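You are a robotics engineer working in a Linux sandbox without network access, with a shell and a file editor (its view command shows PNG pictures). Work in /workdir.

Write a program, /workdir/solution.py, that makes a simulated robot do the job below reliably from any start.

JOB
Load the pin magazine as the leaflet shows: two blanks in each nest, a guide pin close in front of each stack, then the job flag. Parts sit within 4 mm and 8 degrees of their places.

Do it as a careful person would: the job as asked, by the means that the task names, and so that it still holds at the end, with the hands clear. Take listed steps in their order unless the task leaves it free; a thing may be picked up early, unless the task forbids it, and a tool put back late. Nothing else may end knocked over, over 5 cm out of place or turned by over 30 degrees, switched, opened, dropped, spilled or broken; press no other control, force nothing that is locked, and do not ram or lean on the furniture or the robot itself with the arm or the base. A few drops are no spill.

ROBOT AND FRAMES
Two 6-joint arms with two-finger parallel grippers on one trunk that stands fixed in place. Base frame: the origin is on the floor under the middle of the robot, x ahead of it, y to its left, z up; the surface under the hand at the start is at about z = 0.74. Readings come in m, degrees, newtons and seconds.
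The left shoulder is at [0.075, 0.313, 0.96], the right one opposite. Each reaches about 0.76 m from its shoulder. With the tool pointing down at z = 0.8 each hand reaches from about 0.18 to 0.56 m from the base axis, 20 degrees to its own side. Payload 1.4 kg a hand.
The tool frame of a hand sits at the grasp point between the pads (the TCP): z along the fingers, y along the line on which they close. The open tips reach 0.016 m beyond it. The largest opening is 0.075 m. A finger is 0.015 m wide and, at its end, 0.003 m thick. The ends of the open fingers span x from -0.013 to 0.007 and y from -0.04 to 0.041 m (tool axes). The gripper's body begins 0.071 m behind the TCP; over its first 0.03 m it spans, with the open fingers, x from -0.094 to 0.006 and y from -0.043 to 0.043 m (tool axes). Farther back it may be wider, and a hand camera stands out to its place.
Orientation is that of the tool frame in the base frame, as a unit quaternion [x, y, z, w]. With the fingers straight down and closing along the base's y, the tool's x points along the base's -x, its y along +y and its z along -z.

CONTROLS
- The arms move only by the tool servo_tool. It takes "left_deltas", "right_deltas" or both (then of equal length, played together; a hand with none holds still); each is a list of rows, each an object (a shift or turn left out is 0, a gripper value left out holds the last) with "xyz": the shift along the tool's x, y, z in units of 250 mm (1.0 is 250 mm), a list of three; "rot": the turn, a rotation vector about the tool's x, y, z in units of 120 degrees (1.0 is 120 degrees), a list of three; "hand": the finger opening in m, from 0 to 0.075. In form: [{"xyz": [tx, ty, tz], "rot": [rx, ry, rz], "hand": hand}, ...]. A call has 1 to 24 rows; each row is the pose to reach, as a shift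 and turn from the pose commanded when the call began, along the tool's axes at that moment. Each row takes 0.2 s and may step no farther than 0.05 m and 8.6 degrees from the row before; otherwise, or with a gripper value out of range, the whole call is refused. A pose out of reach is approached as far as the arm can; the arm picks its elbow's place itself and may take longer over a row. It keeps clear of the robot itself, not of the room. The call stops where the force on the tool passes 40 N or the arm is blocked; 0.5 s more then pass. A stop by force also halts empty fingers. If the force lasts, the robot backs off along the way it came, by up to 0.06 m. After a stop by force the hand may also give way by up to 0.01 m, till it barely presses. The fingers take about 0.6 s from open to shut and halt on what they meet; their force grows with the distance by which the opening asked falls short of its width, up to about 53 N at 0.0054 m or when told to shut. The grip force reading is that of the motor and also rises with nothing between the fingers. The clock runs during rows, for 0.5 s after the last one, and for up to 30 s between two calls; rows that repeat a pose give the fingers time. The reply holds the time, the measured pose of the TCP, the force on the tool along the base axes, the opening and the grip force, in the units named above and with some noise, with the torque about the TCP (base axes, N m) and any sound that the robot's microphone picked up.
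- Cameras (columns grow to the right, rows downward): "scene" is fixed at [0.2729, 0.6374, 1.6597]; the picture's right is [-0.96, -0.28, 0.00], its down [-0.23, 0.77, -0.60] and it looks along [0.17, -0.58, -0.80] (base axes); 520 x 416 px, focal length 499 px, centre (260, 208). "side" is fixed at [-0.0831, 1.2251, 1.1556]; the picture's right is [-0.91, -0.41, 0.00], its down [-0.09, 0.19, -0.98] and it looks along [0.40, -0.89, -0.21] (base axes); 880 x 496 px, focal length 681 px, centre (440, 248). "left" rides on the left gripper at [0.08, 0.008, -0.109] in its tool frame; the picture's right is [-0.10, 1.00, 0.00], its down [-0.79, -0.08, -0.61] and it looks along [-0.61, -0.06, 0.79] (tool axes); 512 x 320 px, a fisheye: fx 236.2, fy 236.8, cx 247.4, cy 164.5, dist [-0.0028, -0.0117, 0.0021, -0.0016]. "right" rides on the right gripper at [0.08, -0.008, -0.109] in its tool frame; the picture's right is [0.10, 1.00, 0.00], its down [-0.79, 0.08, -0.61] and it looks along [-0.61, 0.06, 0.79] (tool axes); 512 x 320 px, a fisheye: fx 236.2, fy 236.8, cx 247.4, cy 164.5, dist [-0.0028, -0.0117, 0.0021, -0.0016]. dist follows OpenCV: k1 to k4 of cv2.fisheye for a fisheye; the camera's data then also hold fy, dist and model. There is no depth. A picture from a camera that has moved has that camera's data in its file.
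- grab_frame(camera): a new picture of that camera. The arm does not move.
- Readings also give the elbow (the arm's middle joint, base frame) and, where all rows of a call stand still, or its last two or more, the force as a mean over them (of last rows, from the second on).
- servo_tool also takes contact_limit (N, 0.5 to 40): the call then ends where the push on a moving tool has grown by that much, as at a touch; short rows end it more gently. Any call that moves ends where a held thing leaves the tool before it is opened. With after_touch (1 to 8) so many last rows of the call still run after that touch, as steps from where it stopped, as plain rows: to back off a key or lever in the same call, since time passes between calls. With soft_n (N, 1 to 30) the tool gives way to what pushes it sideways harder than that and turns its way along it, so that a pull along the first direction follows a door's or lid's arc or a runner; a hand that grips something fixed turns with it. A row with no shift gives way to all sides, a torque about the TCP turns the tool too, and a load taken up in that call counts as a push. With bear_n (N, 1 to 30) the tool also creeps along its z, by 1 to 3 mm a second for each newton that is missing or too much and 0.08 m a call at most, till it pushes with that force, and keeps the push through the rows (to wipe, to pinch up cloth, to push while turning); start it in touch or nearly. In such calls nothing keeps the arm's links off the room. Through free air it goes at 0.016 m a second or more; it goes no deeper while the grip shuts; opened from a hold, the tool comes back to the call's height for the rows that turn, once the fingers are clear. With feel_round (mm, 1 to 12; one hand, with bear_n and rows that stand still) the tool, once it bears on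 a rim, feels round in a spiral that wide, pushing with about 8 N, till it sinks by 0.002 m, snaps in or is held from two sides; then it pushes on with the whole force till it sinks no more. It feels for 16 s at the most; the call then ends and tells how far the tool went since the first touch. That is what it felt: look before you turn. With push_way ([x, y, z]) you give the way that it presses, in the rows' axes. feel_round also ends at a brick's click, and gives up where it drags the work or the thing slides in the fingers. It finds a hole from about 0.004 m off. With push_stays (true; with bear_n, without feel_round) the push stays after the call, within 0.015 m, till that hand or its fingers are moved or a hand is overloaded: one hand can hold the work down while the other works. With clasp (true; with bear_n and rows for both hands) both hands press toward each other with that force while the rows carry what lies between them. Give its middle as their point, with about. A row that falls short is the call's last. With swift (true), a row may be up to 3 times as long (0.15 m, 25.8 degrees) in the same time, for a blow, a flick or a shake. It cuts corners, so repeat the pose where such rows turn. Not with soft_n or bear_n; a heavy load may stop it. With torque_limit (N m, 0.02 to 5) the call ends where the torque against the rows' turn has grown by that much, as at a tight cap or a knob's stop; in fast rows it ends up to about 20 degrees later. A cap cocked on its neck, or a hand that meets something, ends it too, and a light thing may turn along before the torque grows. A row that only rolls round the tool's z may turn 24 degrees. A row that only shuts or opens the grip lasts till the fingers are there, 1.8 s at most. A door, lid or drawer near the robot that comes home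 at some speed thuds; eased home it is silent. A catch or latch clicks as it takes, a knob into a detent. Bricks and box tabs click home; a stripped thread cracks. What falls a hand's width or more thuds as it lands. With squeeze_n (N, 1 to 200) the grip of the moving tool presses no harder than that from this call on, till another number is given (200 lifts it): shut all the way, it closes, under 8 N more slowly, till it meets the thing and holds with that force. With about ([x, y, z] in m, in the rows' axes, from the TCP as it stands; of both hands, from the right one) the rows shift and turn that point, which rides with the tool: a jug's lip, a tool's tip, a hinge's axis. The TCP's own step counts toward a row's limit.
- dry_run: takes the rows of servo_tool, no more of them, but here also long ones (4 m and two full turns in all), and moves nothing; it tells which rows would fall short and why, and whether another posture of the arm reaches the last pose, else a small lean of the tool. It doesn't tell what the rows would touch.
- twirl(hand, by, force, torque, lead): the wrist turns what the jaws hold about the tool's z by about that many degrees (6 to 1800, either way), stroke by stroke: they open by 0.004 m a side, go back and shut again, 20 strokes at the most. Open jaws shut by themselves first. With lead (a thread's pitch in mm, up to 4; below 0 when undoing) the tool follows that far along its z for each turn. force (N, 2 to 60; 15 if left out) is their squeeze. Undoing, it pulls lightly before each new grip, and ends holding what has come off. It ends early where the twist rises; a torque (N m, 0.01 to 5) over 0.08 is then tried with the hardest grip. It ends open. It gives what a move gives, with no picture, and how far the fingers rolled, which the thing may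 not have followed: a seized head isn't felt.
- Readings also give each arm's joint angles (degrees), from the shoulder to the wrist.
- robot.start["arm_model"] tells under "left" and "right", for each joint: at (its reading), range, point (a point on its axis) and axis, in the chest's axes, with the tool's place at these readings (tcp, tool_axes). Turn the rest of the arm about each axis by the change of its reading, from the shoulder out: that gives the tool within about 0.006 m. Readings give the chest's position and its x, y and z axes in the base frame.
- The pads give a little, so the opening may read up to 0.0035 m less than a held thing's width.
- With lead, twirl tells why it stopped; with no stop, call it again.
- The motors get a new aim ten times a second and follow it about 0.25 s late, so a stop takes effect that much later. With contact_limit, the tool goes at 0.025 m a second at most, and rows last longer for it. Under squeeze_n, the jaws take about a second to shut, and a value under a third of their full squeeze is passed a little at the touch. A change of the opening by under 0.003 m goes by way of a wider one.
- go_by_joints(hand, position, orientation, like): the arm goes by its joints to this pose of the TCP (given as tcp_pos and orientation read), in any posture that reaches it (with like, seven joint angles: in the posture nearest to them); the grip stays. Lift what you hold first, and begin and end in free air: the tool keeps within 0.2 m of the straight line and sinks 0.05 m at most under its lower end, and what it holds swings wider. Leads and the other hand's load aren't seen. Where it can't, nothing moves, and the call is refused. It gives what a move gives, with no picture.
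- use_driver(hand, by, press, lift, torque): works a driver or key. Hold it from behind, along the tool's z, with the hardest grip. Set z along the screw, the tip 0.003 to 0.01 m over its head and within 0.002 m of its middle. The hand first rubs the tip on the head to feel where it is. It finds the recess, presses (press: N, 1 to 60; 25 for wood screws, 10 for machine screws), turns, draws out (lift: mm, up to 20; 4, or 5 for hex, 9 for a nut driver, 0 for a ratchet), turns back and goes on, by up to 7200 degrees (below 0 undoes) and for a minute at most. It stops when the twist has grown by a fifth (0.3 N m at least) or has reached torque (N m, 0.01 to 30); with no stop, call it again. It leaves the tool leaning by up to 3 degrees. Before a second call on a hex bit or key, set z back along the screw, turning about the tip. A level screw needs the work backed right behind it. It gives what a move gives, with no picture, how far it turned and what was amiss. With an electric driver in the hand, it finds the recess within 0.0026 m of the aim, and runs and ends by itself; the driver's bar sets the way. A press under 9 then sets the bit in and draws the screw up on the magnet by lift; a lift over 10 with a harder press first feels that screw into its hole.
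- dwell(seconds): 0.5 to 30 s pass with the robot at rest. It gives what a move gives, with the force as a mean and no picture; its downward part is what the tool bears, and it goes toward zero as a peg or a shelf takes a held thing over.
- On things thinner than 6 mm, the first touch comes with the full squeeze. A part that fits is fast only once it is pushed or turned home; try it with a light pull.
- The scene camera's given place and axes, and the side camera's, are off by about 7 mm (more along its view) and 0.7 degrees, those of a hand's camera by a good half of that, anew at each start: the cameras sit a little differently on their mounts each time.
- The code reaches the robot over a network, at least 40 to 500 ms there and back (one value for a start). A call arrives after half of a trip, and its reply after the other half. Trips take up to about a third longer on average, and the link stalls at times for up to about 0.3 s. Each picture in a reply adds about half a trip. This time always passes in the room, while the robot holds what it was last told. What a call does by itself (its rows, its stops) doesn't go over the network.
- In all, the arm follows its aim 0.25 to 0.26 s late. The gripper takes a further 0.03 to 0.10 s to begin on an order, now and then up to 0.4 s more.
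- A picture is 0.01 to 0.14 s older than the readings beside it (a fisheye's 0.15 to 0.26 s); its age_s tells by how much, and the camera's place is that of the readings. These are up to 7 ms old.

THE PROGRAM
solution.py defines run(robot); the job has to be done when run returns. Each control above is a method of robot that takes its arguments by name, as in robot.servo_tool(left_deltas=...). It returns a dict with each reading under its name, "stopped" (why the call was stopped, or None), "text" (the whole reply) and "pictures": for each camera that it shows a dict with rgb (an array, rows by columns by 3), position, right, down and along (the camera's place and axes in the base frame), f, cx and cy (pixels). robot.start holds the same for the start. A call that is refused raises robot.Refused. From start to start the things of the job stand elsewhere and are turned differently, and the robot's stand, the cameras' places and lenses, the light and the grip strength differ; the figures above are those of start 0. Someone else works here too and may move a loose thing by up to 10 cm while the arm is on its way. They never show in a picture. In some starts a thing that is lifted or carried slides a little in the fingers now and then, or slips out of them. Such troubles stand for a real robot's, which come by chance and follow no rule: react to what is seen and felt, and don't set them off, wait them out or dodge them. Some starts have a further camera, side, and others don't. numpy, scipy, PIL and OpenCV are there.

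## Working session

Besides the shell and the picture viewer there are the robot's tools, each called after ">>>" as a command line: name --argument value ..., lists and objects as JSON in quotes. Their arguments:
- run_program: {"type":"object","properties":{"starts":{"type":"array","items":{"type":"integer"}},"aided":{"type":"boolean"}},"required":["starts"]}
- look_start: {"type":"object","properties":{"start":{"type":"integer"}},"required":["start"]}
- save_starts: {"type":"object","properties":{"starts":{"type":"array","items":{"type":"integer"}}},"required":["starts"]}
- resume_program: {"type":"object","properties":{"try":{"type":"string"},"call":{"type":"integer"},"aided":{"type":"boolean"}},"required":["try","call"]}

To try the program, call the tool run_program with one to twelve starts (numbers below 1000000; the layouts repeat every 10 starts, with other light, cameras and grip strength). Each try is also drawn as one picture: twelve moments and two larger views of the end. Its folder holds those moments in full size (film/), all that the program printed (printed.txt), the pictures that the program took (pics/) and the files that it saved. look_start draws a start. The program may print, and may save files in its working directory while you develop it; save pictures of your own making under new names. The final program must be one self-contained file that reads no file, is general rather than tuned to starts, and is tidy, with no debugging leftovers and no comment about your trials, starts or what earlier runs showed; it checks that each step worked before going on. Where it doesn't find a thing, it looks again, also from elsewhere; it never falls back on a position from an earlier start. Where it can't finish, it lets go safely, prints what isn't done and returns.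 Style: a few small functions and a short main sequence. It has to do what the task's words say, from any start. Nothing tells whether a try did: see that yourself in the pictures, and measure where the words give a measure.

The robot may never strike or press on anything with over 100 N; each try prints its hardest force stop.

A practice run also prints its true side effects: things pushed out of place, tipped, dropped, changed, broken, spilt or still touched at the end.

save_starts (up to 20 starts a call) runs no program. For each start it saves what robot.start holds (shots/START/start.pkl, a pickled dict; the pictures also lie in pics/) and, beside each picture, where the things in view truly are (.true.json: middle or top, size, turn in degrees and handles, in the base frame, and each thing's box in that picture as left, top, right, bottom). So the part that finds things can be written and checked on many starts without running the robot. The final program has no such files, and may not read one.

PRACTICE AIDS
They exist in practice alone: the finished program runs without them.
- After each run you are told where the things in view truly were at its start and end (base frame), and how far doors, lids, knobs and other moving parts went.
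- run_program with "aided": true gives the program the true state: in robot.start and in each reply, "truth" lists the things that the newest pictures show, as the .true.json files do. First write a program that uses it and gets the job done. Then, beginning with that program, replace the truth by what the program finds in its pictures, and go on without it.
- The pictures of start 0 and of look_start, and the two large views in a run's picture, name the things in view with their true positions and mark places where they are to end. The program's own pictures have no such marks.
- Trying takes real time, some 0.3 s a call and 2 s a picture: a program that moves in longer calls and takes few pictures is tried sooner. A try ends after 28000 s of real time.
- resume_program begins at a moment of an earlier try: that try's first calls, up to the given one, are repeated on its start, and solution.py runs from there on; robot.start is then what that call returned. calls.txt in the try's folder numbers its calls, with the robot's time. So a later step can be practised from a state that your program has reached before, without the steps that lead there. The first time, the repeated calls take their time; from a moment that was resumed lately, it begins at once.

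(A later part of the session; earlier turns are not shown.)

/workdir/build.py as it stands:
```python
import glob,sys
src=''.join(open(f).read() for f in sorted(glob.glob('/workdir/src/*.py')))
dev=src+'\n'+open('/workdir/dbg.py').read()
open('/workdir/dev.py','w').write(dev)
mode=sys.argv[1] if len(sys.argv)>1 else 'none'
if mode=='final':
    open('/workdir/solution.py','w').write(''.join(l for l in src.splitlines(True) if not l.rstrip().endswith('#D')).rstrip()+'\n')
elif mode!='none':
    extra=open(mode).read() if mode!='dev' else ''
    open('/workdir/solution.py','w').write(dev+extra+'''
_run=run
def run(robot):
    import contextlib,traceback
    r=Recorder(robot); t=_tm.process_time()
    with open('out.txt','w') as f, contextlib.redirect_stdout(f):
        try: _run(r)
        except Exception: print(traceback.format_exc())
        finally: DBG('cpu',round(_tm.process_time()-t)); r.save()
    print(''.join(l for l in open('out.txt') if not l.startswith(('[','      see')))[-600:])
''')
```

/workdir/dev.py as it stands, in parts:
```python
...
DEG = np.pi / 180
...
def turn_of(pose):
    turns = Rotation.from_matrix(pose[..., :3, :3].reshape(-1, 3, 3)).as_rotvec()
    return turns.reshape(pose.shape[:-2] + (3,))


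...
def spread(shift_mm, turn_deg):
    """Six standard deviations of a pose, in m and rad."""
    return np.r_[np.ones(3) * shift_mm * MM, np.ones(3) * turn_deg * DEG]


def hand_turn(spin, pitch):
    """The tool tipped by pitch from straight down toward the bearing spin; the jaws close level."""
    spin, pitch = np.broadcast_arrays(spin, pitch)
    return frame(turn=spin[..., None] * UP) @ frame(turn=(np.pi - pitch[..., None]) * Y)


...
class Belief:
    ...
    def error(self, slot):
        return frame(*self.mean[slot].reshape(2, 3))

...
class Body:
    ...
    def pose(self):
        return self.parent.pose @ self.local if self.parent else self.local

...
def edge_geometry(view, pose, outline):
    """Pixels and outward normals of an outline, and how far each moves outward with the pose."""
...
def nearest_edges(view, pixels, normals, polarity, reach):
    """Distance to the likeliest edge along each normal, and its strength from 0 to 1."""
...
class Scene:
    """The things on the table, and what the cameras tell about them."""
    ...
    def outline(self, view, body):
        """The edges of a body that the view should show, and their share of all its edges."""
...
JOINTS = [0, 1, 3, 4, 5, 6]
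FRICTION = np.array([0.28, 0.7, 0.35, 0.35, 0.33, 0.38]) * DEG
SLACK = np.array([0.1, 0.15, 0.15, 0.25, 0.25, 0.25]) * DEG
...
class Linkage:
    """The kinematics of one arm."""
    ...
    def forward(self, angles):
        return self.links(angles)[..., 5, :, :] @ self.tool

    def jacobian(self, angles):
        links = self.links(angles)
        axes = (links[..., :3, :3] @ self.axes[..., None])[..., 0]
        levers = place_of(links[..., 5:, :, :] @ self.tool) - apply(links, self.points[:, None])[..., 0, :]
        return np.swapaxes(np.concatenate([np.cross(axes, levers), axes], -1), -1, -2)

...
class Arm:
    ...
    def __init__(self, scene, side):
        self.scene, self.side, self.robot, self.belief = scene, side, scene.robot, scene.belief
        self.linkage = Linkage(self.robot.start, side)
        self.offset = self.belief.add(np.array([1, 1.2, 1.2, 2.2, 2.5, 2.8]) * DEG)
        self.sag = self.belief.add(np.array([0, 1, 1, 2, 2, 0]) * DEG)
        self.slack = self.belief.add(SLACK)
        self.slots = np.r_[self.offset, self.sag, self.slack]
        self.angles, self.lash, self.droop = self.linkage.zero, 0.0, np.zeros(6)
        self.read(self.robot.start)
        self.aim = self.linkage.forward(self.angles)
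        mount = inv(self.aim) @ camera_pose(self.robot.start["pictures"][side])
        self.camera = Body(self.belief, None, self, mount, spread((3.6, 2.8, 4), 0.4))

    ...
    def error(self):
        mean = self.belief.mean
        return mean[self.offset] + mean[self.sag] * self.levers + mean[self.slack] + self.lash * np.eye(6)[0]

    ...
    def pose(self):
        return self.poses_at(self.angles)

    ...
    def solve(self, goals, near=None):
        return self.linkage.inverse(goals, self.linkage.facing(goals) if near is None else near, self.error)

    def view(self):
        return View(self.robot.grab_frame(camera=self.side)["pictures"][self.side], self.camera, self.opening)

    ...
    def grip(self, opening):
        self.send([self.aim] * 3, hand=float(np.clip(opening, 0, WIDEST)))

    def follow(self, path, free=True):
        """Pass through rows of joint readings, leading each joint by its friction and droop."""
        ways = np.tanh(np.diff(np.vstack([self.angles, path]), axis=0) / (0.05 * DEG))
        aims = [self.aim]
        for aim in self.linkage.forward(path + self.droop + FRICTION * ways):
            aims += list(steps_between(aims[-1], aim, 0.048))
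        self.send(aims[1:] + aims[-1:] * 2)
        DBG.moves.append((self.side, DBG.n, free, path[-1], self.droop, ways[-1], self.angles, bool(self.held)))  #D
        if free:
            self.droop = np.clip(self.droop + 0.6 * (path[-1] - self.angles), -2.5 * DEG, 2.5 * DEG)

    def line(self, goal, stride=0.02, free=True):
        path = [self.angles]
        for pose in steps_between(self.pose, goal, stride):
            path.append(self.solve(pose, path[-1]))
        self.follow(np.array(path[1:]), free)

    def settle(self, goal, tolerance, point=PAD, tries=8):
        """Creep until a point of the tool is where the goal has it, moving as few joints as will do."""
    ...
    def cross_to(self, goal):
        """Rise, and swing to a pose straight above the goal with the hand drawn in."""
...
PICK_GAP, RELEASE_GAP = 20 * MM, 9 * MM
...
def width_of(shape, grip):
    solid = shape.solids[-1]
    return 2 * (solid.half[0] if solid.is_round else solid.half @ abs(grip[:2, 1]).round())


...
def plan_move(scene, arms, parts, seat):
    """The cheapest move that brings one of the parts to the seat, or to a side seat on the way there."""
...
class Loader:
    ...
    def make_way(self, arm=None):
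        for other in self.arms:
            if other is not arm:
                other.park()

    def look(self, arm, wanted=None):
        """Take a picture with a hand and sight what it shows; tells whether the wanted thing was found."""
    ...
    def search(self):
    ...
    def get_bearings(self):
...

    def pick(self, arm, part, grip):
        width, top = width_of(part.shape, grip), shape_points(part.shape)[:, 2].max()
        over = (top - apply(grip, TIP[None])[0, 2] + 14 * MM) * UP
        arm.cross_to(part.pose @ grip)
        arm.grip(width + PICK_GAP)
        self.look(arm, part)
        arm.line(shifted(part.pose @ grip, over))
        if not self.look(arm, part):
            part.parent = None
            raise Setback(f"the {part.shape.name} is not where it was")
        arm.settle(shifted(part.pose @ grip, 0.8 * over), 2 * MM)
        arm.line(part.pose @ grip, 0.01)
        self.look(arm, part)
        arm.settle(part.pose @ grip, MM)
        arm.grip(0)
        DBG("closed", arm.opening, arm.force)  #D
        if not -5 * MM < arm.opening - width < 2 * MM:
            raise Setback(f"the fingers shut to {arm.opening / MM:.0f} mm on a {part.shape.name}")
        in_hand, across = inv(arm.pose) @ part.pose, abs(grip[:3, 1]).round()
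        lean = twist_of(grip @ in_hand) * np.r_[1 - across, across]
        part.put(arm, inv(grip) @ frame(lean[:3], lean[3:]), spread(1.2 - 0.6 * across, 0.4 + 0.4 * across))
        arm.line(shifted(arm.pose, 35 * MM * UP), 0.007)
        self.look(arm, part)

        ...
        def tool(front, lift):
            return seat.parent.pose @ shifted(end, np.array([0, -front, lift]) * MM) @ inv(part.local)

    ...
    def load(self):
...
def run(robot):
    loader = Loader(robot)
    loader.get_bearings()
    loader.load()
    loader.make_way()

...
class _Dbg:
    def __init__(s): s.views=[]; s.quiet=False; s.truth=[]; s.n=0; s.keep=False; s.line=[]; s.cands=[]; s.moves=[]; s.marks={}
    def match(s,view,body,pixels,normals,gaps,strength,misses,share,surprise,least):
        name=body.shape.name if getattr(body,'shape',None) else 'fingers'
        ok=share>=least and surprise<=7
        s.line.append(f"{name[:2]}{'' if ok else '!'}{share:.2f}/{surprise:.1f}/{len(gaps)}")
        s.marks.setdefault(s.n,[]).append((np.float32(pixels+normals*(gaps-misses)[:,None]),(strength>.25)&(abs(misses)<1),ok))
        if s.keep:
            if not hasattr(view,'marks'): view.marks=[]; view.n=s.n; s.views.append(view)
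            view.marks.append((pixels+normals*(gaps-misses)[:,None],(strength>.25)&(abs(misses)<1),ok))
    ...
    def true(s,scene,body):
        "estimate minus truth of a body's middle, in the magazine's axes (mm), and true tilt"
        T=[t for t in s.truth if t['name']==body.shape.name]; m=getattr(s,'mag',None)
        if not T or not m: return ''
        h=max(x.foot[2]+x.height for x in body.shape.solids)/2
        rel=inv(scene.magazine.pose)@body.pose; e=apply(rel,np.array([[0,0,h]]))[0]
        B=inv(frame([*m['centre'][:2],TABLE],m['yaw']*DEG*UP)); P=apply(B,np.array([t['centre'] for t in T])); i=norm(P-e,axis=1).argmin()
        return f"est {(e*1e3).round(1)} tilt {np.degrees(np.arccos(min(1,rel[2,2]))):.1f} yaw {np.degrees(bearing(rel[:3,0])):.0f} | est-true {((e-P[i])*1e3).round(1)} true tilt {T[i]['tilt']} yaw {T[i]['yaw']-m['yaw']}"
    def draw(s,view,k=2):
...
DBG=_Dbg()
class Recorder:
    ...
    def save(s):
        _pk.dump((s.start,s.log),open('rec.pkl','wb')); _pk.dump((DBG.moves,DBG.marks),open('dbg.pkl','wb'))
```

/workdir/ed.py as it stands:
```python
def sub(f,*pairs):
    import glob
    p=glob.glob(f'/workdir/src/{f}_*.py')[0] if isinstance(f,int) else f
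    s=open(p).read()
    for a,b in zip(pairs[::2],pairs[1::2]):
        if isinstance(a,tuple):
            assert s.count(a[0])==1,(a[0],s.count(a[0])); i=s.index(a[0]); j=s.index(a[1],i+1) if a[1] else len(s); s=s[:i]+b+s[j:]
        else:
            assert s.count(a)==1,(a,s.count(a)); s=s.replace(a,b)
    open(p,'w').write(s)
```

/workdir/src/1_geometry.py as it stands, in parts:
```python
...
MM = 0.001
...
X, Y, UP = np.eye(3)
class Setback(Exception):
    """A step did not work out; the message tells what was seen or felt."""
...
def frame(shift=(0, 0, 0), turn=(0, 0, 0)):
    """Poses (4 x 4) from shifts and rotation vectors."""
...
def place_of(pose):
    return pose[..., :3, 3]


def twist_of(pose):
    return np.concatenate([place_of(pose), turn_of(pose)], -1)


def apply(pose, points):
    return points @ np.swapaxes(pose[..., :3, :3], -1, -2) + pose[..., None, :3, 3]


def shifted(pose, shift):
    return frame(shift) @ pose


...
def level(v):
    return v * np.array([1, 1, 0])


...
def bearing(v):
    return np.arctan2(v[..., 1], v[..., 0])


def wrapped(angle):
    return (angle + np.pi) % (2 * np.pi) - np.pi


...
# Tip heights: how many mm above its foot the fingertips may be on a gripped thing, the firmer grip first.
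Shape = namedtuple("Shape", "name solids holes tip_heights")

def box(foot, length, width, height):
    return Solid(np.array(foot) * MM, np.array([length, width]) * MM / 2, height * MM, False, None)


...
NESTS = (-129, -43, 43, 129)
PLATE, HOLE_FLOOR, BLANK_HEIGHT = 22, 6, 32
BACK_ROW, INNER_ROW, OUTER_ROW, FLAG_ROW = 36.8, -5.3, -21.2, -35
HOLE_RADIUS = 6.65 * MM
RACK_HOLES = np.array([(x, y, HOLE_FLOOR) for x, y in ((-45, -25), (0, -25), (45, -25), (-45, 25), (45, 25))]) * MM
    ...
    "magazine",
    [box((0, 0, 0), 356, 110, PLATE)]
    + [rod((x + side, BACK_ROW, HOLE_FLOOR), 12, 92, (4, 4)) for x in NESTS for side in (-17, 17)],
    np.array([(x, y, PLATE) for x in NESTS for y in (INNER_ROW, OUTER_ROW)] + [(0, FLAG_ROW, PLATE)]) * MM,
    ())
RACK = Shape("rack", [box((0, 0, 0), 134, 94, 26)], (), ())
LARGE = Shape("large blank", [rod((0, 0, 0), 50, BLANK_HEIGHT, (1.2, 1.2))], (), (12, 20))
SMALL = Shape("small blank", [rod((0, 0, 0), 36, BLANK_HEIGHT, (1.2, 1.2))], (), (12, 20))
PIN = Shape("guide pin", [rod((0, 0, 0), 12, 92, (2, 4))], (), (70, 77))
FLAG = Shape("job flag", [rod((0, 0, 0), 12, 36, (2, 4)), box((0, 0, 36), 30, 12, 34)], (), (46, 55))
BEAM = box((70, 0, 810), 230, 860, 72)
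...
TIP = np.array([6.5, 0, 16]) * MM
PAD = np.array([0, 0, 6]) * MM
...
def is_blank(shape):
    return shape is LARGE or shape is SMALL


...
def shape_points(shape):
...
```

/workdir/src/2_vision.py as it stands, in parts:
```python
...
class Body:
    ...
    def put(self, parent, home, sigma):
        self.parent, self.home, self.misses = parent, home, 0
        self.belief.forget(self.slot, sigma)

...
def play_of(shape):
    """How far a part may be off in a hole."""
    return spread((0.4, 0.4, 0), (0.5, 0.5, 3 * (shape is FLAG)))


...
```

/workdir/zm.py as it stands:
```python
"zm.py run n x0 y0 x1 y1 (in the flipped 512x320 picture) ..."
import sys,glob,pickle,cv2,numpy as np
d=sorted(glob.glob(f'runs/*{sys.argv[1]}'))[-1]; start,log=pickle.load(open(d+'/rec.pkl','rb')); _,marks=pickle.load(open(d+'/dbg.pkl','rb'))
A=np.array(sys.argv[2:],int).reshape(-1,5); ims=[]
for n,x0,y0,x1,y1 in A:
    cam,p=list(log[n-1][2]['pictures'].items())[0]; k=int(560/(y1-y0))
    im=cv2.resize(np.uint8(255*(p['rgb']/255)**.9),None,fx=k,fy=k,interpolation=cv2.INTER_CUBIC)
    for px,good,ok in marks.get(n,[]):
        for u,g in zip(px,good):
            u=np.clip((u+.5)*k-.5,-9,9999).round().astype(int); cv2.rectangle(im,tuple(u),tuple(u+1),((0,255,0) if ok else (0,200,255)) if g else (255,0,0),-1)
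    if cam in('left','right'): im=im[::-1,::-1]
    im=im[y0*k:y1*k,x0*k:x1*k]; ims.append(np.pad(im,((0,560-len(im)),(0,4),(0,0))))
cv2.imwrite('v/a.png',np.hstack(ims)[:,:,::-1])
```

```bash
cd /workdir; d=$(ls -d runs/* | tail -1); grep -v '^      see' $d/out.txt | sed 's/look //; s/ yaw [-0-9.]*//g; s/est-true/e/; s/true tilt/tt/; s/  */ /g' | cut -c1-110 | sed -n '10,48p'; tail -3 $d/out.txt
```

```text
[27] MOVE the lower blank of nest 1 left 0.1 pitch 35 spin 0 tip [-1.6 0. 10.9] off [0. 0. 0.]
[34] left est [257.4 -29.2 16. ] tilt 0.0 | e [ 0.2 -1.3 -0. ] tt 0 F [0.1 1. 1.1]
[36] left est [257. -29.3 16. ] tilt 0.0 | e [-0.2 -1.4 -0. ] tt 0 F [ 0.7 -0.7 1.5]
[39] left est [256.9 -29.3 16. ] tilt 0.0 | e [-0.4 -1.4 -0. ] tt 0 F [-0.2 1.4 1.2]
[40] closed 0.0492 [-2.1 2.9 1.2]
[42] left est [250.4 -37.1 29.4] tilt 2.9 | e [-0.7 -2. -0.6] tt 3 F [ 0.6 -0.1 -3.3]
[45] left est [-127.5 -11.8 140.2] tilt 0.9 | e [-0.9 -0.1 -1.8] tt 0 F [ 3.1 -0.6 -2.6]
[47] left est [-127.6 -10.5 53.7] tilt 0.1 | e [-0.4 -0.7 -1.3] tt 0 F [ 0.6 -0.5 -1.4]
[49] left est [-128. 4.5 43.5] tilt 0.1 | e [-0.3 -0.3 -1.5] tt 0 F [-3.2 0.6 -0.4]
[53] left est [-128.5 9.9 40.9] tilt 0.7 | e [ 0.1 -0.8 -1.1] tt 1 F [-0.2 0.8 -1.7]
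[55] left est [-128.8 10.7 38.7] tilt 0.6 | e [-0.2 -0.1 -1.3] tt 1 F [-7.4 1.2 1.8]
[57] left est [-128.9 11.6 38. ] tilt 0.0 | e [-0.3 0.9 -2. ] tt 0 F [-3.5 0.9 1.3]
[59] left est [-128.9 11.4 38. ] tilt 0.0 | e [-0.3 0.6 -2. ] tt 0 F [-0.1 -0.5 -2.5]
[59] MOVE the lower blank of nest 4 right 0.2 pitch 35 spin 0 tip [-1.6 0. 10.9] off [0. 0. 0.]
[64] right est [331.2 199.5 16. ] tilt 0.0 | e [ 1.5 -2.3 -0. ] tt 0 F [-2.1 0.6 0. ]
[66] right est [331.7 199.7 16. ] tilt 0.0 | e [ 1.9 -2.1 -0. ] tt 0 F [0.1 0.7 1. ]
[70] right est [331.9 199.9 16. ] tilt 0.0 | e [ 2.1 -1.9 -0. ] tt 0 F [ 0.4 -0.3 0.8]
[72] closed 0.0492 [ 0.7 -1.2 0.6]
[74] right est [334.1 190.7 36.2] tilt 2.3 | e [ 2.5 -2.2 0.2] tt 2 F [ 0.2 0.5 -3.8]
[77] right est [126. -7.4 140.2] tilt 0.5 | e [-0.1 -1.1 -0.8] tt 1 F [ 2.4 1.9 -2.4]
[79] right est [127.9 -8.9 54.3] tilt 0.5 | e [ 0.2 -1. -1.7] tt 1 F [ 0.7 0.5 -0.8]
[81] right est [129.2 2.9 43.8] tilt 0.3 | e [ 0.2 -1.2 -1.2] tt 0 F [-2.5 -0.6 -1.3]
[84] right est [128.1 9.7 40.8] tilt 0.5 | e [ 0.3 -1.3 -1.2] tt 1 F [-1.1 -0.7 -1.4]
[86] right est [128.5 10.4 38.6] tilt 0.3 | e [-0.3 -0.9 -1.4] tt 0 F [-3.8 -1.3 -0.2]
[88] right est [128.4 11.7 38. ] tilt 0.0 | e [-0.4 0.3 -2. ] tt 0 F [-2.2 -1.4 0.7]
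[90] right est [128.2 11.3 38. ] tilt 0.0 | e [ 0.4 0.2 -2. ] tt 0 F [-0.3 0.1 -1.8]
[90] MOVE the lower blank of nest 2 left 1.1 pitch 45 spin 0 tip [-0.6 0. 11.4] off [0. 0. 0.]
[97] left est [331.1 -21.1 16. ] tilt 0.0 | e [-0.8 -2.8 -0. ] tt 0 F [-2.3 5.1 -0.1]
[99] left est [331.4 -21. 16. ] tilt 0.0 | e [-0.5 -2.6 -0. ] tt 0 F [ 0.1 -0.1 1.9]
[102] left est [331.5 -20.7 16. ] tilt 0.0 | e [-0.4 -2.4 -0. ] tt 0 F [-2.8 4.7 1.6]
[104] closed 0.0347 [-2.3 2.3 0.2]
[106] left est [327.7 -25.2 33.4] tilt 1.4 | e [-0.3 -2.5 0.4] tt 2 F [ 0.2 -0.6 -1.6]
[109] left est [-37.2 1.5 144.4] tilt 0.3 | e [-0.8 -0.4 -1.6] tt 0 F [ 2. -1.5 -1.1]
[111] left est [-43.6 1.6 54.1] tilt 0.2 | e [-0.9 -0.3 -1.9] tt 0 F [-2.3 -0.4 -1.3]
[113] left est [-43. 12.6 42.5] tilt 0.3 | e [-0.1 0.2 -1.5] tt 0 F [-3.2 0.9 0.7]
[122] left est [-42.9 19.1 41.2] tilt 0.3 | e [ 0.3 -0.5 -1.8] tt 0 F [-0.2 0.4 -0.1]
[124] left est [-42.9 20.3 38.1] tilt 0.5 | e [-0.7 0.3 -1.9] tt 0 F [-4.4 2.5 1.8]
[126] left est [-43. 21.8 38. ] tilt 0.0 | e [-0.5 0.9 -2. ] tt 0 F [-3. 2. 1.4]
[128] left est [-43. 21.1 38. ] tilt 0.0 | e [-0.5 0.2 -2. ] tt 0 F [ 0. -0.3 -1. ]
<run_path>.Setback: the right arm stopped: stopped in row 8 (right hand): the held thing left the tool; the commanded pose is now the measured one

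[173] cpu 41
```

```bash
cd /workdir && d=runs/010_start6; tail -32 $d/out.txt | head -14 | cut -c1-220; ls -la --time-style=full-iso $d/pics | awk '{print $7,$9}' | sed -n '4,200p' | awk 'NR%24==1'; ls -la --time-style=full-iso $d | awk '{print $7,$9}'; python ov.py 010_start6 36,39,42,45,47,53,57,59,122,126,128,172
```

```text
[173] REPLY {'stopped': 'stopped in row 8 (right hand): the held thing left the tool; the commanded pose is now the measured one', 'stopped in row 8 (right hand)': 'the held thing left the tool; the commanded pose is now
the right arm stopped: stopped in row 8 (right hand): the held thing left the tool; the commanded pose is now the measured one
Traceback (most recent call last):
  File "solution.py", line 1241, in run
    try: _run(r)
         ~~~~^^^
  File "solution.py", line 1181, in run
    loader.load()
    ~~~~~~~~~~~^^
  File "solution.py", line 1166, in load
    self.carry(move)
    ~~~~~~~~~~^^^^^^
  File "solution.py", line 1155, in carry
    self.place(move.arm, move.part, move.seat, move.end)
00:00:00.000000000 000_left.json
00:00:00.000000000 026_right.json
00:00:00.000000000 064_left.json
00:00:00.000000000 105_right.json
00:00:00.000000000 151_left.json
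00:00:00.000000000 188_right.json
 
01:27:41.179725516 .
01:20:57.675743637 ..
00:00:00.000000000 calls.txt
01:27:20.704614432 dbg.pkl
01:27:41.151725517 film
00:00:00.000000000 film.png
01:27:20.704614432 out.txt
01:27:18.456270473 pics
01:27:20.704614432 printed.txt
01:27:20.695726436 rec.pkl
01:20:57.683998726 solution.py
```

View /workdir/v/a.png

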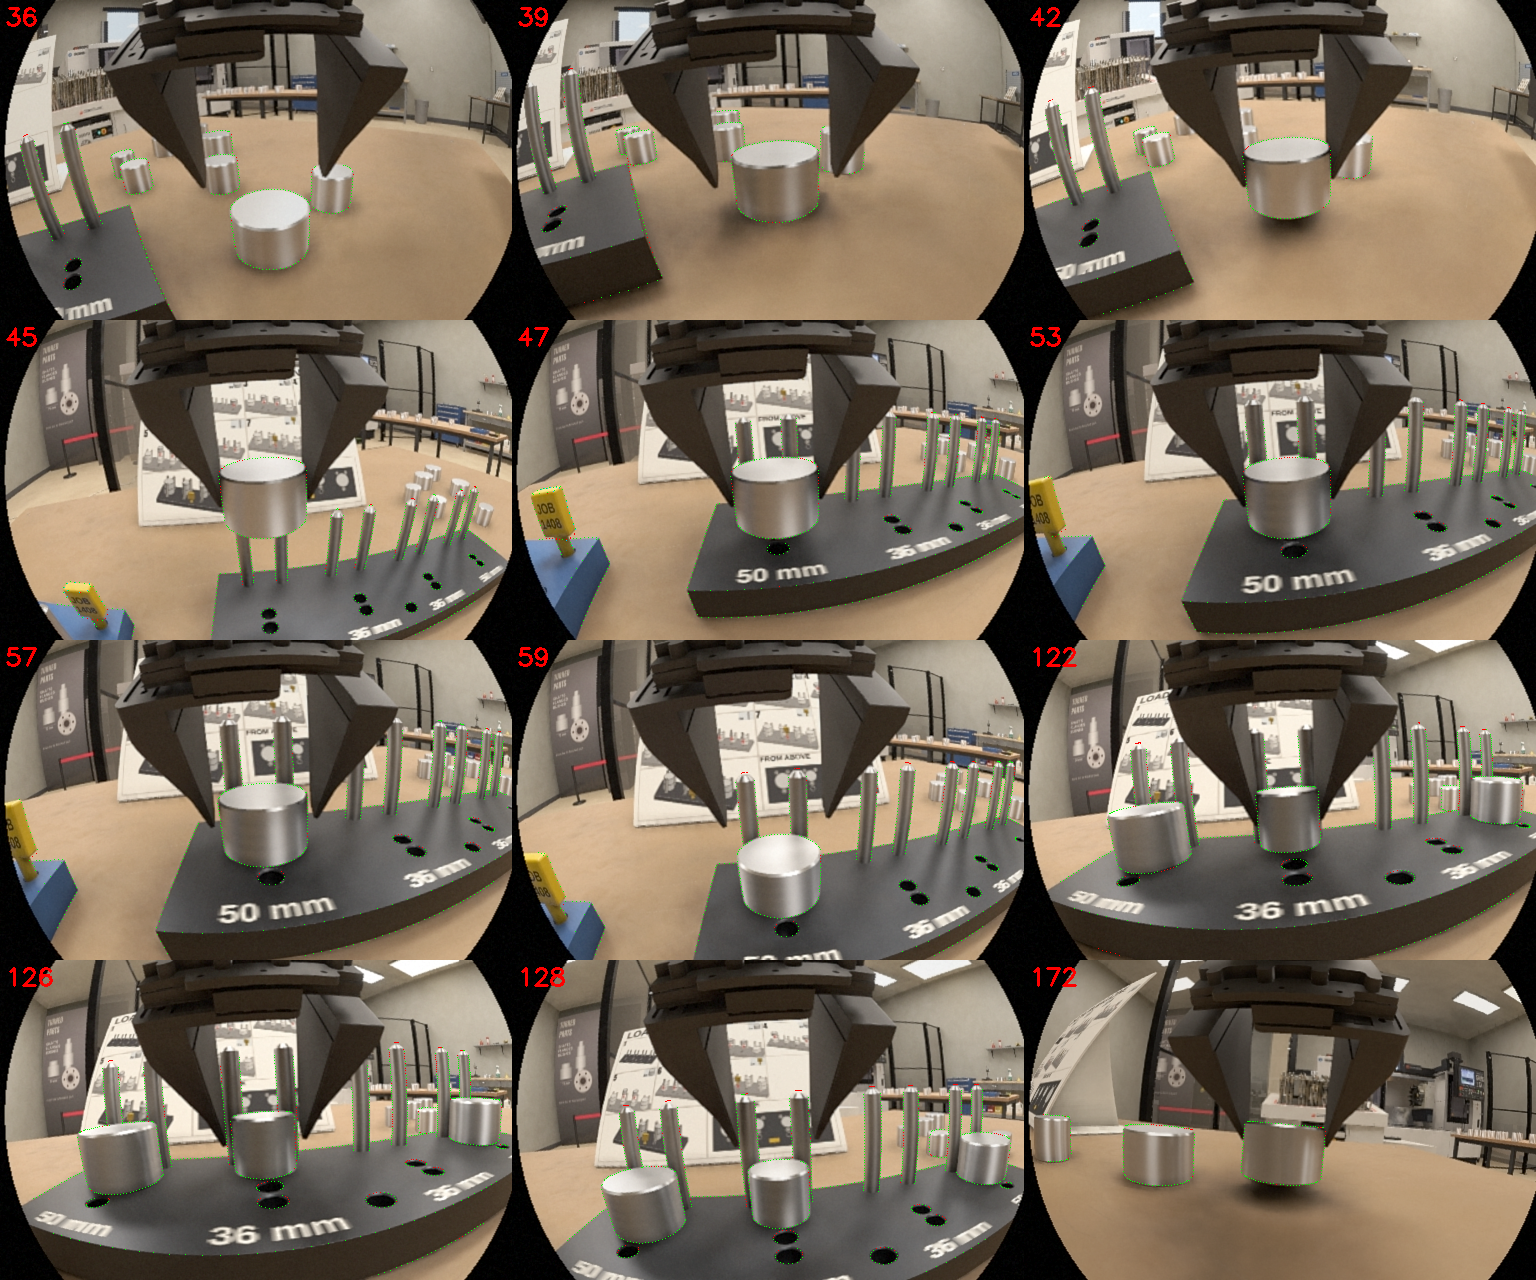

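```bash
cd /workdir && python - <<'E'
from ed import sub
sub('dbg.py',"        if s.keep:\n","        s.seen.append((s.n,name,inv(view.camera.pose)@body.pose@body.belief.error(body.belief.jitter),share,ok,len(gaps)))\n        if s.keep:\n",
"s.marks={}","s.marks={}; s.seen=[]","_pk.dump((DBG.moves,DBG.marks),open('dbg.pkl','wb'))","_pk.dump((DBG.moves,DBG.marks),open('dbg.pkl','wb')); _pk.dump(DBG.seen,open('seen.pkl','wb'))")
E
python build.py; cat > rp.py <<'E'
import pickle,glob
class Replay:
    class Refused(Exception): pass
    def __init__(s,name):
        s.d=sorted(glob.glob(f'/workdir/runs/*{name}'))[-1]; s.start,s.log=pickle.load(open(s.d+'/rec.pkl','rb')); s.i=0; s.stop=len(s.log)
    def __getattr__(s,n):
        def f(**k):
            if s.i>=s.stop: raise KeyboardInterrupt
            m,kk,a=s.log[s.i]; s.i+=1
            if m!=n or k.keys()!=kk.keys(): raise KeyboardInterrupt(f'diverged at {s.i}')
            return a
        return f
E
cat > tf.py <<'E'
import dev; from dev import *
from rp import *
DBG.quiet=True; OBS=[]
old=Scene.sight
def sight(s,view,body,least=.6):
    r=old(s,view,body,least)
    if r>=max(least,.75) and view.opening is not None:
        T=inv(view.camera.pose)@body.pose@s.belief.error(s.belief.jitter); o=s.outline(view,body)[0]
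        px,n,rows=edge_geometry(view,T,o); g,w=nearest_edges(view,px,n,o[:,9],4); OBS.append((body.shape.name,o,rows,g,w,T))
    return r
Scene.sight=sight
try: run(Recorder(Replay('010_start6')))
except BaseException as e: print(repr(e))
pickle.dump(OBS,open('obs.pkl','wb'))
E
export OMP_NUM_THREADS=1 OPENBLAS_NUM_THREADS=1; python tf.py; cat > tf2.py <<'E'
import pickle,numpy as np
O=[o for o in pickle.load(open('obs.pkl','rb')) if o[0]=='magazine' and len(o[1])>250]; print(len(O))
names='bottom topedge length width pintop backrow inner outer flag holeR pinR pinsep bias'.split()
D=[]
for _,o,rows,g,w,T in O:
    p=o[:,:3]*1e3; a=rows[:,:3]*1e-3; ex=abs(abs(p[:,0])-178)<.01; ey=abs(abs(p[:,1])-55)<.01; box=ex|ey; hole=~box&(o[:,9]==1); pin=~box&~hole
    c=p-6.65*o[:,6:9]; rad=(a[:,:2]*o[:,6:8]).sum(1)
    F=np.column_stack([a[:,2]*(box&(p[:,2]<.1)),a[:,2]*(box&(p[:,2]>21.9)),a[:,0]*np.sign(p[:,0])*ex,a[:,1]*np.sign(p[:,1])*ey,a[:,2]*(p[:,2]>97.9),a[:,1]*pin,
      a[:,1]*(hole&(abs(c[:,1]+5.3)<1)),a[:,1]*(hole&(abs(c[:,1]+21.2)<1)),a[:,1]*(hole&(abs(c[:,1]+35)<1)),rad*hole,rad*(pin&(p[:,2]<97)),np.ones(len(p))*(o[:,9])])
    D.append([rows,F,g,w,g*0+.5])
for it in range(12):
    H=np.eye(len(names))*1e-3; b=np.zeros(len(names)); K=[]
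    for J,F,g,w,r in D:
        W=w/(1+(r/.8)**2)**2; P=np.linalg.solve((J.T*W)@J+1e-3*np.eye(6),J.T*W); Fr=F-J@P@F; gr=g-J@P@g; H+=(Fr.T*W)@Fr; b+=(Fr.T*W)@gr; K.append((Fr,gr))
    x=np.linalg.solve(H,b)
    for d,(Fr,gr) in zip(D,K): d[4]=gr-Fr@x
print({n:round(float(v),2) for n,v in zip(names,x)},np.median(abs(np.concatenate([d[4] for d in D]))))
E
python tf2.py
```

```text
the right arm stopped: stopped in row 8 (right hand): the held thing left the tool; the commanded pose is now the measured one
Setback('the right arm stopped: stopped in row 8 (right hand): the held thing left the tool; the commanded pose is now the measured one')
36Traceback (most recent call last):
  File "/workdir/tf2.py", line 14, in <module>
    W=w/(1+(r/.8)**2)**2; P=np.linalg.solve((J.T*W)@J+1e-3*np.eye(6),J.T*W); Fr=F-J@P@F; gr=g-J@P@g; H+=(Fr.T*W)@Fr; b+=(Fr.T*W)@gr; K.append((Fr,gr))
                                                                                                     ^^^^^^^^^^^^^^
ValueError: operands could not be broadcast together with shapes (13,13) (12,12) (13,13) 
```

```bash
cd /workdir && sed -i 's/ pinsep bias/ bias/' tf2.py && python tf2.py; python zm.py 010_start6 57 140 240 260 320 53 220 190 320 250
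```

```text
36
{'bottom': 0.35, 'topedge': 0.52, 'length': 0.08, 'width': 0.01, 'pintop': -1.23, 'backrow': -0.02, 'inner': -0.11, 'outer': -0.23, 'flag': -0.11, 'holeR': -0.31, 'pinR': -0.15, 'bias': -0.2} 0.1808631147479283
```

View /workdir/v/a.png

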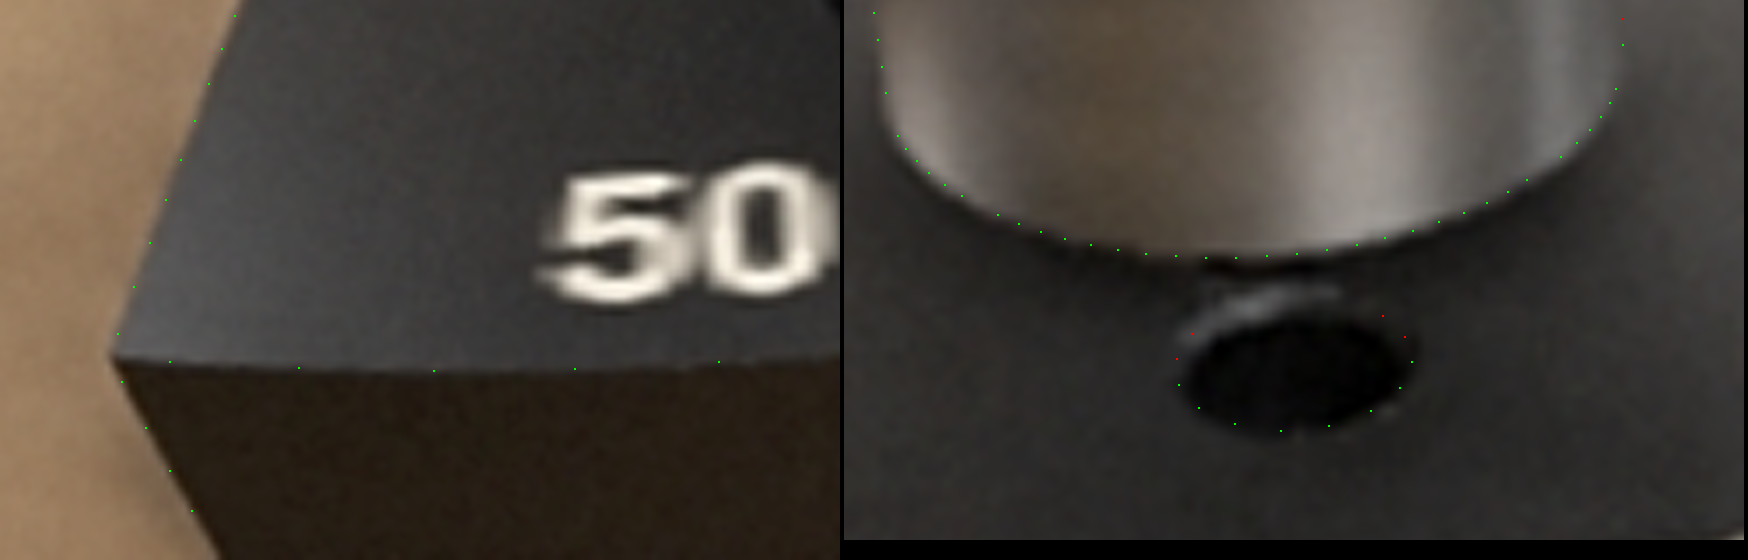

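```bash
cd /workdir && cat > tm.py <<'E'
from dev import *
from rp import *
import sys
R=[]
for name in sys.argv[1:]:
    r=Replay(name); M,_=pickle.load(open(r.d+'/dbg.pkl','rb')); L={s:Linkage(r.start,s) for s in('left','right')}; last={}
    for side,n,free,want,droop,way,got,held in M:
        op=r.log[n-1][2][side+'_opening']; lev=L[side].jacobian(got)[2]; mv=got-last.get(side,got); last[side]=got
        if free and not r.log[n-1][2]['stopped']: R.append(((want+droop+FRICTION*way-got)/DEG,way,lev,held*(op>.045),held*(.03<op<.045),held*(op<.02),mv/DEG))
for j in range(6):
    S=[r for r in R if abs(r[1][j])>.99 and r[6][j]*r[1][j]>.15]
    A=np.array([[1,r[1][j],r[1][j]*(abs(r[6][j])<1),r[2][j],r[2][j]*r[3],r[2][j]*r[4],r[2][j]*r[5]] for r in S]); y=np.array([r[0][j] for r in S])
    x=np.linalg.solve(A.T@A+1e-4*np.eye(7),A.T@y); print(j,len(S),x.round(2),(y-A@x).std().round(2))
E
python tm.py 010_start6
```

```text
0 26 [-0.03  0.19  0.03  0.    0.    0.    0.  ] 0.15
1 65 [ 0.2   0.87 -0.17  0.24  1.81  0.89  0.  ] 0.31
2 59 [ 0.1   0.69 -0.14  1.51  0.44  0.44  0.  ] 0.66
3 68 [ 0.29  0.62 -0.16  1.64 11.72  4.81  0.  ] 0.44
4 37 [-0.    0.35  0.04  6.76  6.68  2.38  0.  ] 0.18
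5 36 [ -0.03   0.48  -0.11   2.23 -10.78   1.18   0.  ] 0.13
```

```bash
cd /workdir && cat > tm.py <<'E'
from dev import *
from rp import *
import sys
np.set_printoptions(precision=2,suppress=True,linewidth=200)
A=[];y=[];I=[];N=len(sys.argv)-1
for k,name in enumerate(sys.argv[1:]):
    r=Replay(name); M,_=pickle.load(open(r.d+'/dbg.pkl','rb')); L={s:Linkage(r.start,s) for s in('left','right')}; last={}
    if N<3: print([ (turn_of(inv(L[s].tool)@hand_turn(0.,0.))/DEG) for s in L])
    for side,n,free,want,droop,way,got,held in M:
        if any(a['stopped'] for _,_,a in r.log[:n]): break
        op=r.log[n-1][2][side+'_opening']; J=L[side].jacobian(got); lev=J[2]; mv=(got-last.get(side,got))/DEG; last[side]=got
        d=L[side].forward(got)[:3,3]-L[side].tool[:3,3]; G=np.eye(6); G[:3,3:]=-np.cross(np.eye(3),d); S=inv(J)@G*spread(1,1)/DEG
        for j in range(6):
            if free and abs(way[j])>.99 and mv[j]*way[j]>.15:
                a=np.zeros(42+12*N); a[7*j:7*j+7]=[1,way[j],way[j]*(abs(mv[j])<1),lev[j],lev[j]*held*(op>.045),lev[j]*held*(.032<op<.045),lev[j]*held*(op<.02)]
                o=42+12*k+6*(side=='right'); a[o:o+6]=-S[j]; A.append(a); y.append((want+droop+FRICTION*way-got)[j]/DEG); I.append((j,n,got[2]/DEG))
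A=np.array(A);y=np.array(y);I=np.array(I); w=np.ones(len(y))
for _ in range(8):
    x=np.linalg.solve((A.T*w)@A+1e-3*np.eye(A.shape[1]),(A.T*w)@y); e=y-A@x; w=1/(1+(e/.3)**2)
print(x[:42].reshape(6,7)); print(x[42:].reshape(-1,6)[:6]); print([round(1.48*np.median(abs(e[I[:,0]==j])),2) for j in range(6)]); o=np.argsort(-abs(e))[:8]; print(np.c_[I[o],e[o]])
E
python tm.py 010_start6
```

```text
[array([ 0.77, -0.13,  0.33]), array([-0.44, -0.71, -0.23])]
[[ 0.12  0.21  0.06  0.    0.    0.    0.  ]
 [ 0.4   0.91 -0.05  0.45  1.65  0.74  0.  ]
 [-0.04  0.5   0.11 -0.45  0.65  0.47  0.  ]
 [-0.04  0.52 -0.14  2.42 10.58  4.44  0.  ]
 [ 0.07  0.33  0.05  6.15  2.    2.5   0.  ]
 [-0.07  0.5  -0.16  1.58 -0.37  1.24  0.  ]]
[[-0.11  0.02 -0.15  0.24  0.19 -0.18]
 [-0.5   0.34 -1.8  -0.11  0.1   0.06]]
[np.float64(0.1), np.float64(0.19), np.float64(0.27), np.float64(0.28), np.float64(0.14), np.float64(0.14)]
[[  2.    95.    34.78   2.02]
 [  2.   107.    31.35  -1.53]
 [  3.   107.    31.35   1.34]
 [  1.    95.    34.78  -0.9 ]
 [  3.   138.   134.25  -0.86]
 [  3.   135.   132.82  -0.85]
 [  3.    82.   105.29  -0.73]
 [  4.    76.    97.39   0.7 ]]
```

```bash
cd /workdir && python - <<'E'
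from ed import sub
sub(1,"PLATE, HOLE_FLOOR, BLANK_HEIGHT = 22, 6, 32","PLATE, HOLE_FLOOR, BLANK_HEIGHT = 24, 6, 32","36.8, -5.3, -21.2, -35","36.8, -5.4, -21.4, -35",
"HOLE_RADIUS = 6.65","HOLE_RADIUS = 6.4","[box((0, 0, 0), 356, 110, PLATE)]","[box((0, 0, 2), 356, 110, PLATE - 2)]",
"np.array([(x, y, PLATE) for x in NESTS for y in (INNER_ROW, OUTER_ROW)] + [(0, FLAG_ROW, PLATE)]) * MM,\n    ())","np.array([(x, y, PLATE - 0.5) for x, y in [*product(NESTS, (INNER_ROW, OUTER_ROW)), (0, FLAG_ROW)]]) * MM)",
'Shape = namedtuple("Shape", "name solids holes tip_heights")','Shape = namedtuple("Shape", "name solids holes tip_heights weight", defaults=((), (), 0))',
'134, 94, 26)], (), ())','134, 94, 26)])',
'50, BLANK_HEIGHT, (1.2, 1.2))], (), (12, 20))','50, BLANK_HEIGHT, (1.2, 1.2))], (), (12, 20), 1.7)',
'36, BLANK_HEIGHT, (1.2, 1.2))], (), (12, 20))','36, BLANK_HEIGHT, (1.2, 1.2))], (), (12, 20), 0.9)',
'(70, 77))','(70, 77), 0.7)','(46, 55))','(46, 55), 0.2)')
sub(3,"FRICTION = np.array([0.28, 0.7, 0.35, 0.35, 0.33, 0.38]) * DEG","FRICTION = np.array([0.25, 0.78, 0.42, 0.4, 0.34, 0.4]) * DEG\nSTIFFNESS = np.array([80, 80, 80, 10, 10, 10])  # N m / rad\nOWN_LOAD = 0.5  # N of the hand's weight that the motors don't make up for",
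"self.angles, self.lash, self.droop = self.linkage.zero, 0.0, np.zeros(6)","self.angles, self.lash, self.droop, self.load = self.linkage.zero, 0.0, np.zeros(6), 0.0",
"        for aim in self.linkage.forward(path + self.droop + FRICTION * ways):","        lift = (OWN_LOAD + self.load) * self.linkage.jacobian(path)[:, 2] / STIFFNESS\n        for aim in self.linkage.forward(path + lift + self.droop + FRICTION * ways):",
"path[-1], self.droop, ways[-1]","path[-1], self.droop + lift[-1], ways[-1]","self.droop + 0.6 * (path[-1] - self.angles), -2.5 * DEG, 2.5 * DEG","self.droop + 0.45 * (path[-1] - self.angles), -1.5 * DEG, 1.5 * DEG")
sub(5,("    def pick(",None),'''    def home_in(self, arm, part, goal_now, tolerance, point=PAD):
        """Creep and look by turns until a picture confirms that the tool is at the goal."""
        for _ in range(4):
            arm.settle(goal_now(), tolerance, point)
            if self.look(arm, part) and norm(apply(goal_now() - arm.pose, point[None])[0, :2]) < 1.6 * tolerance:
                return

    def pick(self, arm, part, grip):
        width, top = width_of(part.shape, grip), shape_points(part.shape)[:, 2].max()
        over = (top - apply(grip, TIP[None])[0, 2] + 14 * MM) * UP
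        arm.cross_to(part.pose @ grip)
        arm.grip(width + PICK_GAP)
        self.look(arm, part)
        arm.line(shifted(part.pose @ grip, over))
        if not self.look(arm, part):
            (part if part.parent is not self.scene.rack else part.parent).parent = None
            raise Setback(f"the {part.shape.name} is not where it was")
        arm.settle(shifted(part.pose @ grip, over), 3 * MM)
        arm.line(part.pose @ grip, 0.01)
        self.home_in(arm, part, lambda: part.pose @ grip, 1.2 * MM)
        arm.grip(0)
        DBG("closed", arm.opening, arm.force)  #D
        if not -5 * MM < arm.opening - width < 2 * MM:
            raise Setback(f"the fingers shut to {arm.opening / MM:.0f} mm on a {part.shape.name}")
        in_hand, across = inv(arm.pose) @ part.pose, abs(grip[:3, 1]).round()
        lean = twist_of(grip @ in_hand) * np.r_[1 - across, across]
        part.put(arm, inv(grip) @ frame(lean[:3], lean[3:]), spread(1.2 - 0.6 * across, 0.4 + 0.4 * across))
        arm.load = part.shape.weight
        arm.line(shifted(arm.pose, 35 * MM * UP), 0.007)

    def place(self, arm, part, seat, end):
        def tool(front, lift):
            return seat.parent.pose @ shifted(end, np.array([0, -front, lift]) * MM) @ inv(part.local)

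        blank = is_blank(part.shape)
        hover = 3 if blank else PLATE + 4 - end[2, 3] / MM
        stand_off = 20 if blank else 8
        arm.cross_to(tool(stand_off, hover))
        self.look(arm, part)
        arm.line(tool(stand_off, hover + 8), 0.015)
        self.look(arm, part)
        arm.line(tool(stand_off / 4, hover + 2), 0.008)
        self.home_in(arm, part, lambda: tool(1.5 if blank else 0.3, hover), (1 if blank else 0.8) * MM, place_of(part.local))
        if blank:
            arm.line(tool(-2, 1), 0.002, free=False)
            arm.load = 0
            arm.line(tool(-2, -1), 0.002, free=False)
        else:
            arm.line(tool(0.3, 0), 0.003, free=False)
            self.look(arm, part)
        self.let_go(arm, part, seat)

    def let_go(self, arm, part, seat):
        here, blank = inv(seat.parent.pose) @ part.pose, is_blank(part.shape)
        arm.grip(width_of(part.shape, inv(part.local)) + RELEASE_GAP)
        arm.load = 0
        place = level(place_of(here)) + seat.place[2] * UP if blank else seat.place
        part.put(seat.parent, frame(place, bearing(here[:3, 0]) * UP),
                 spread((2, 2, 0), 0) if blank else spread((0.5, 0.5, 3), 2))
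        arm.line(shifted(arm.pose, 0.04 * UP - 4 * MM * seat.parent.pose[:3, 1]), 0.008)
        self.look(arm, part)

    def carry(self, move):
        DBG("MOVE", move.seat.name, move.arm.side, round(move.cost, 1), "pitch", round(np.degrees(np.arccos(-move.grip[2, 2]))), "spin", round(wrapped(bearing(move.end[:3, 1]) - np.pi) / DEG), "tip", apply(move.grip, TIP[None])[0] * 1e3, "off", (place_of(move.end) - move.seat.place) * 1e3)  #D
        self.make_way(move.arm)
        move.part.put(move.part.parent, move.start,
                      spread((3, 3, 0), 0) if is_blank(move.part.shape) else play_of(move.part.shape))
        self.pick(move.arm, move.part, move.grip)
        self.place(move.arm, move.part, move.seat, move.end)

    def load(self):
        done = []
        for seat in self.seats:
            for _ in range(4):
                if self.scene.missing:
                    self.search()
                parts = [body for body in self.scene.bodies if body.shape is seat.shape and body not in done]
                try:
                    move = plan_move(self.scene, self.arms, parts, seat)
                except Setback as setback:
                    print(setback)
                    break
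                try:
                    self.carry(move)
                except Setback as setback:
                    DBG("SETBACK", setback, move.arm.pose[:3, 3] * 1e3)  #D
                    if move.arm.held:
                        move.arm.held.parent, move.arm.load = None, 0
                    move.arm.grip(move.arm.opening + 0.02)
                    continue
                if move.seat is seat:
                    done.append(move.part)
                    break


def run(robot):
    loader = Loader(robot)
    loader.get_bearings()
    loader.load()
    loader.make_way()
''')
E
python build.py dev
```

```text
(no output)
```

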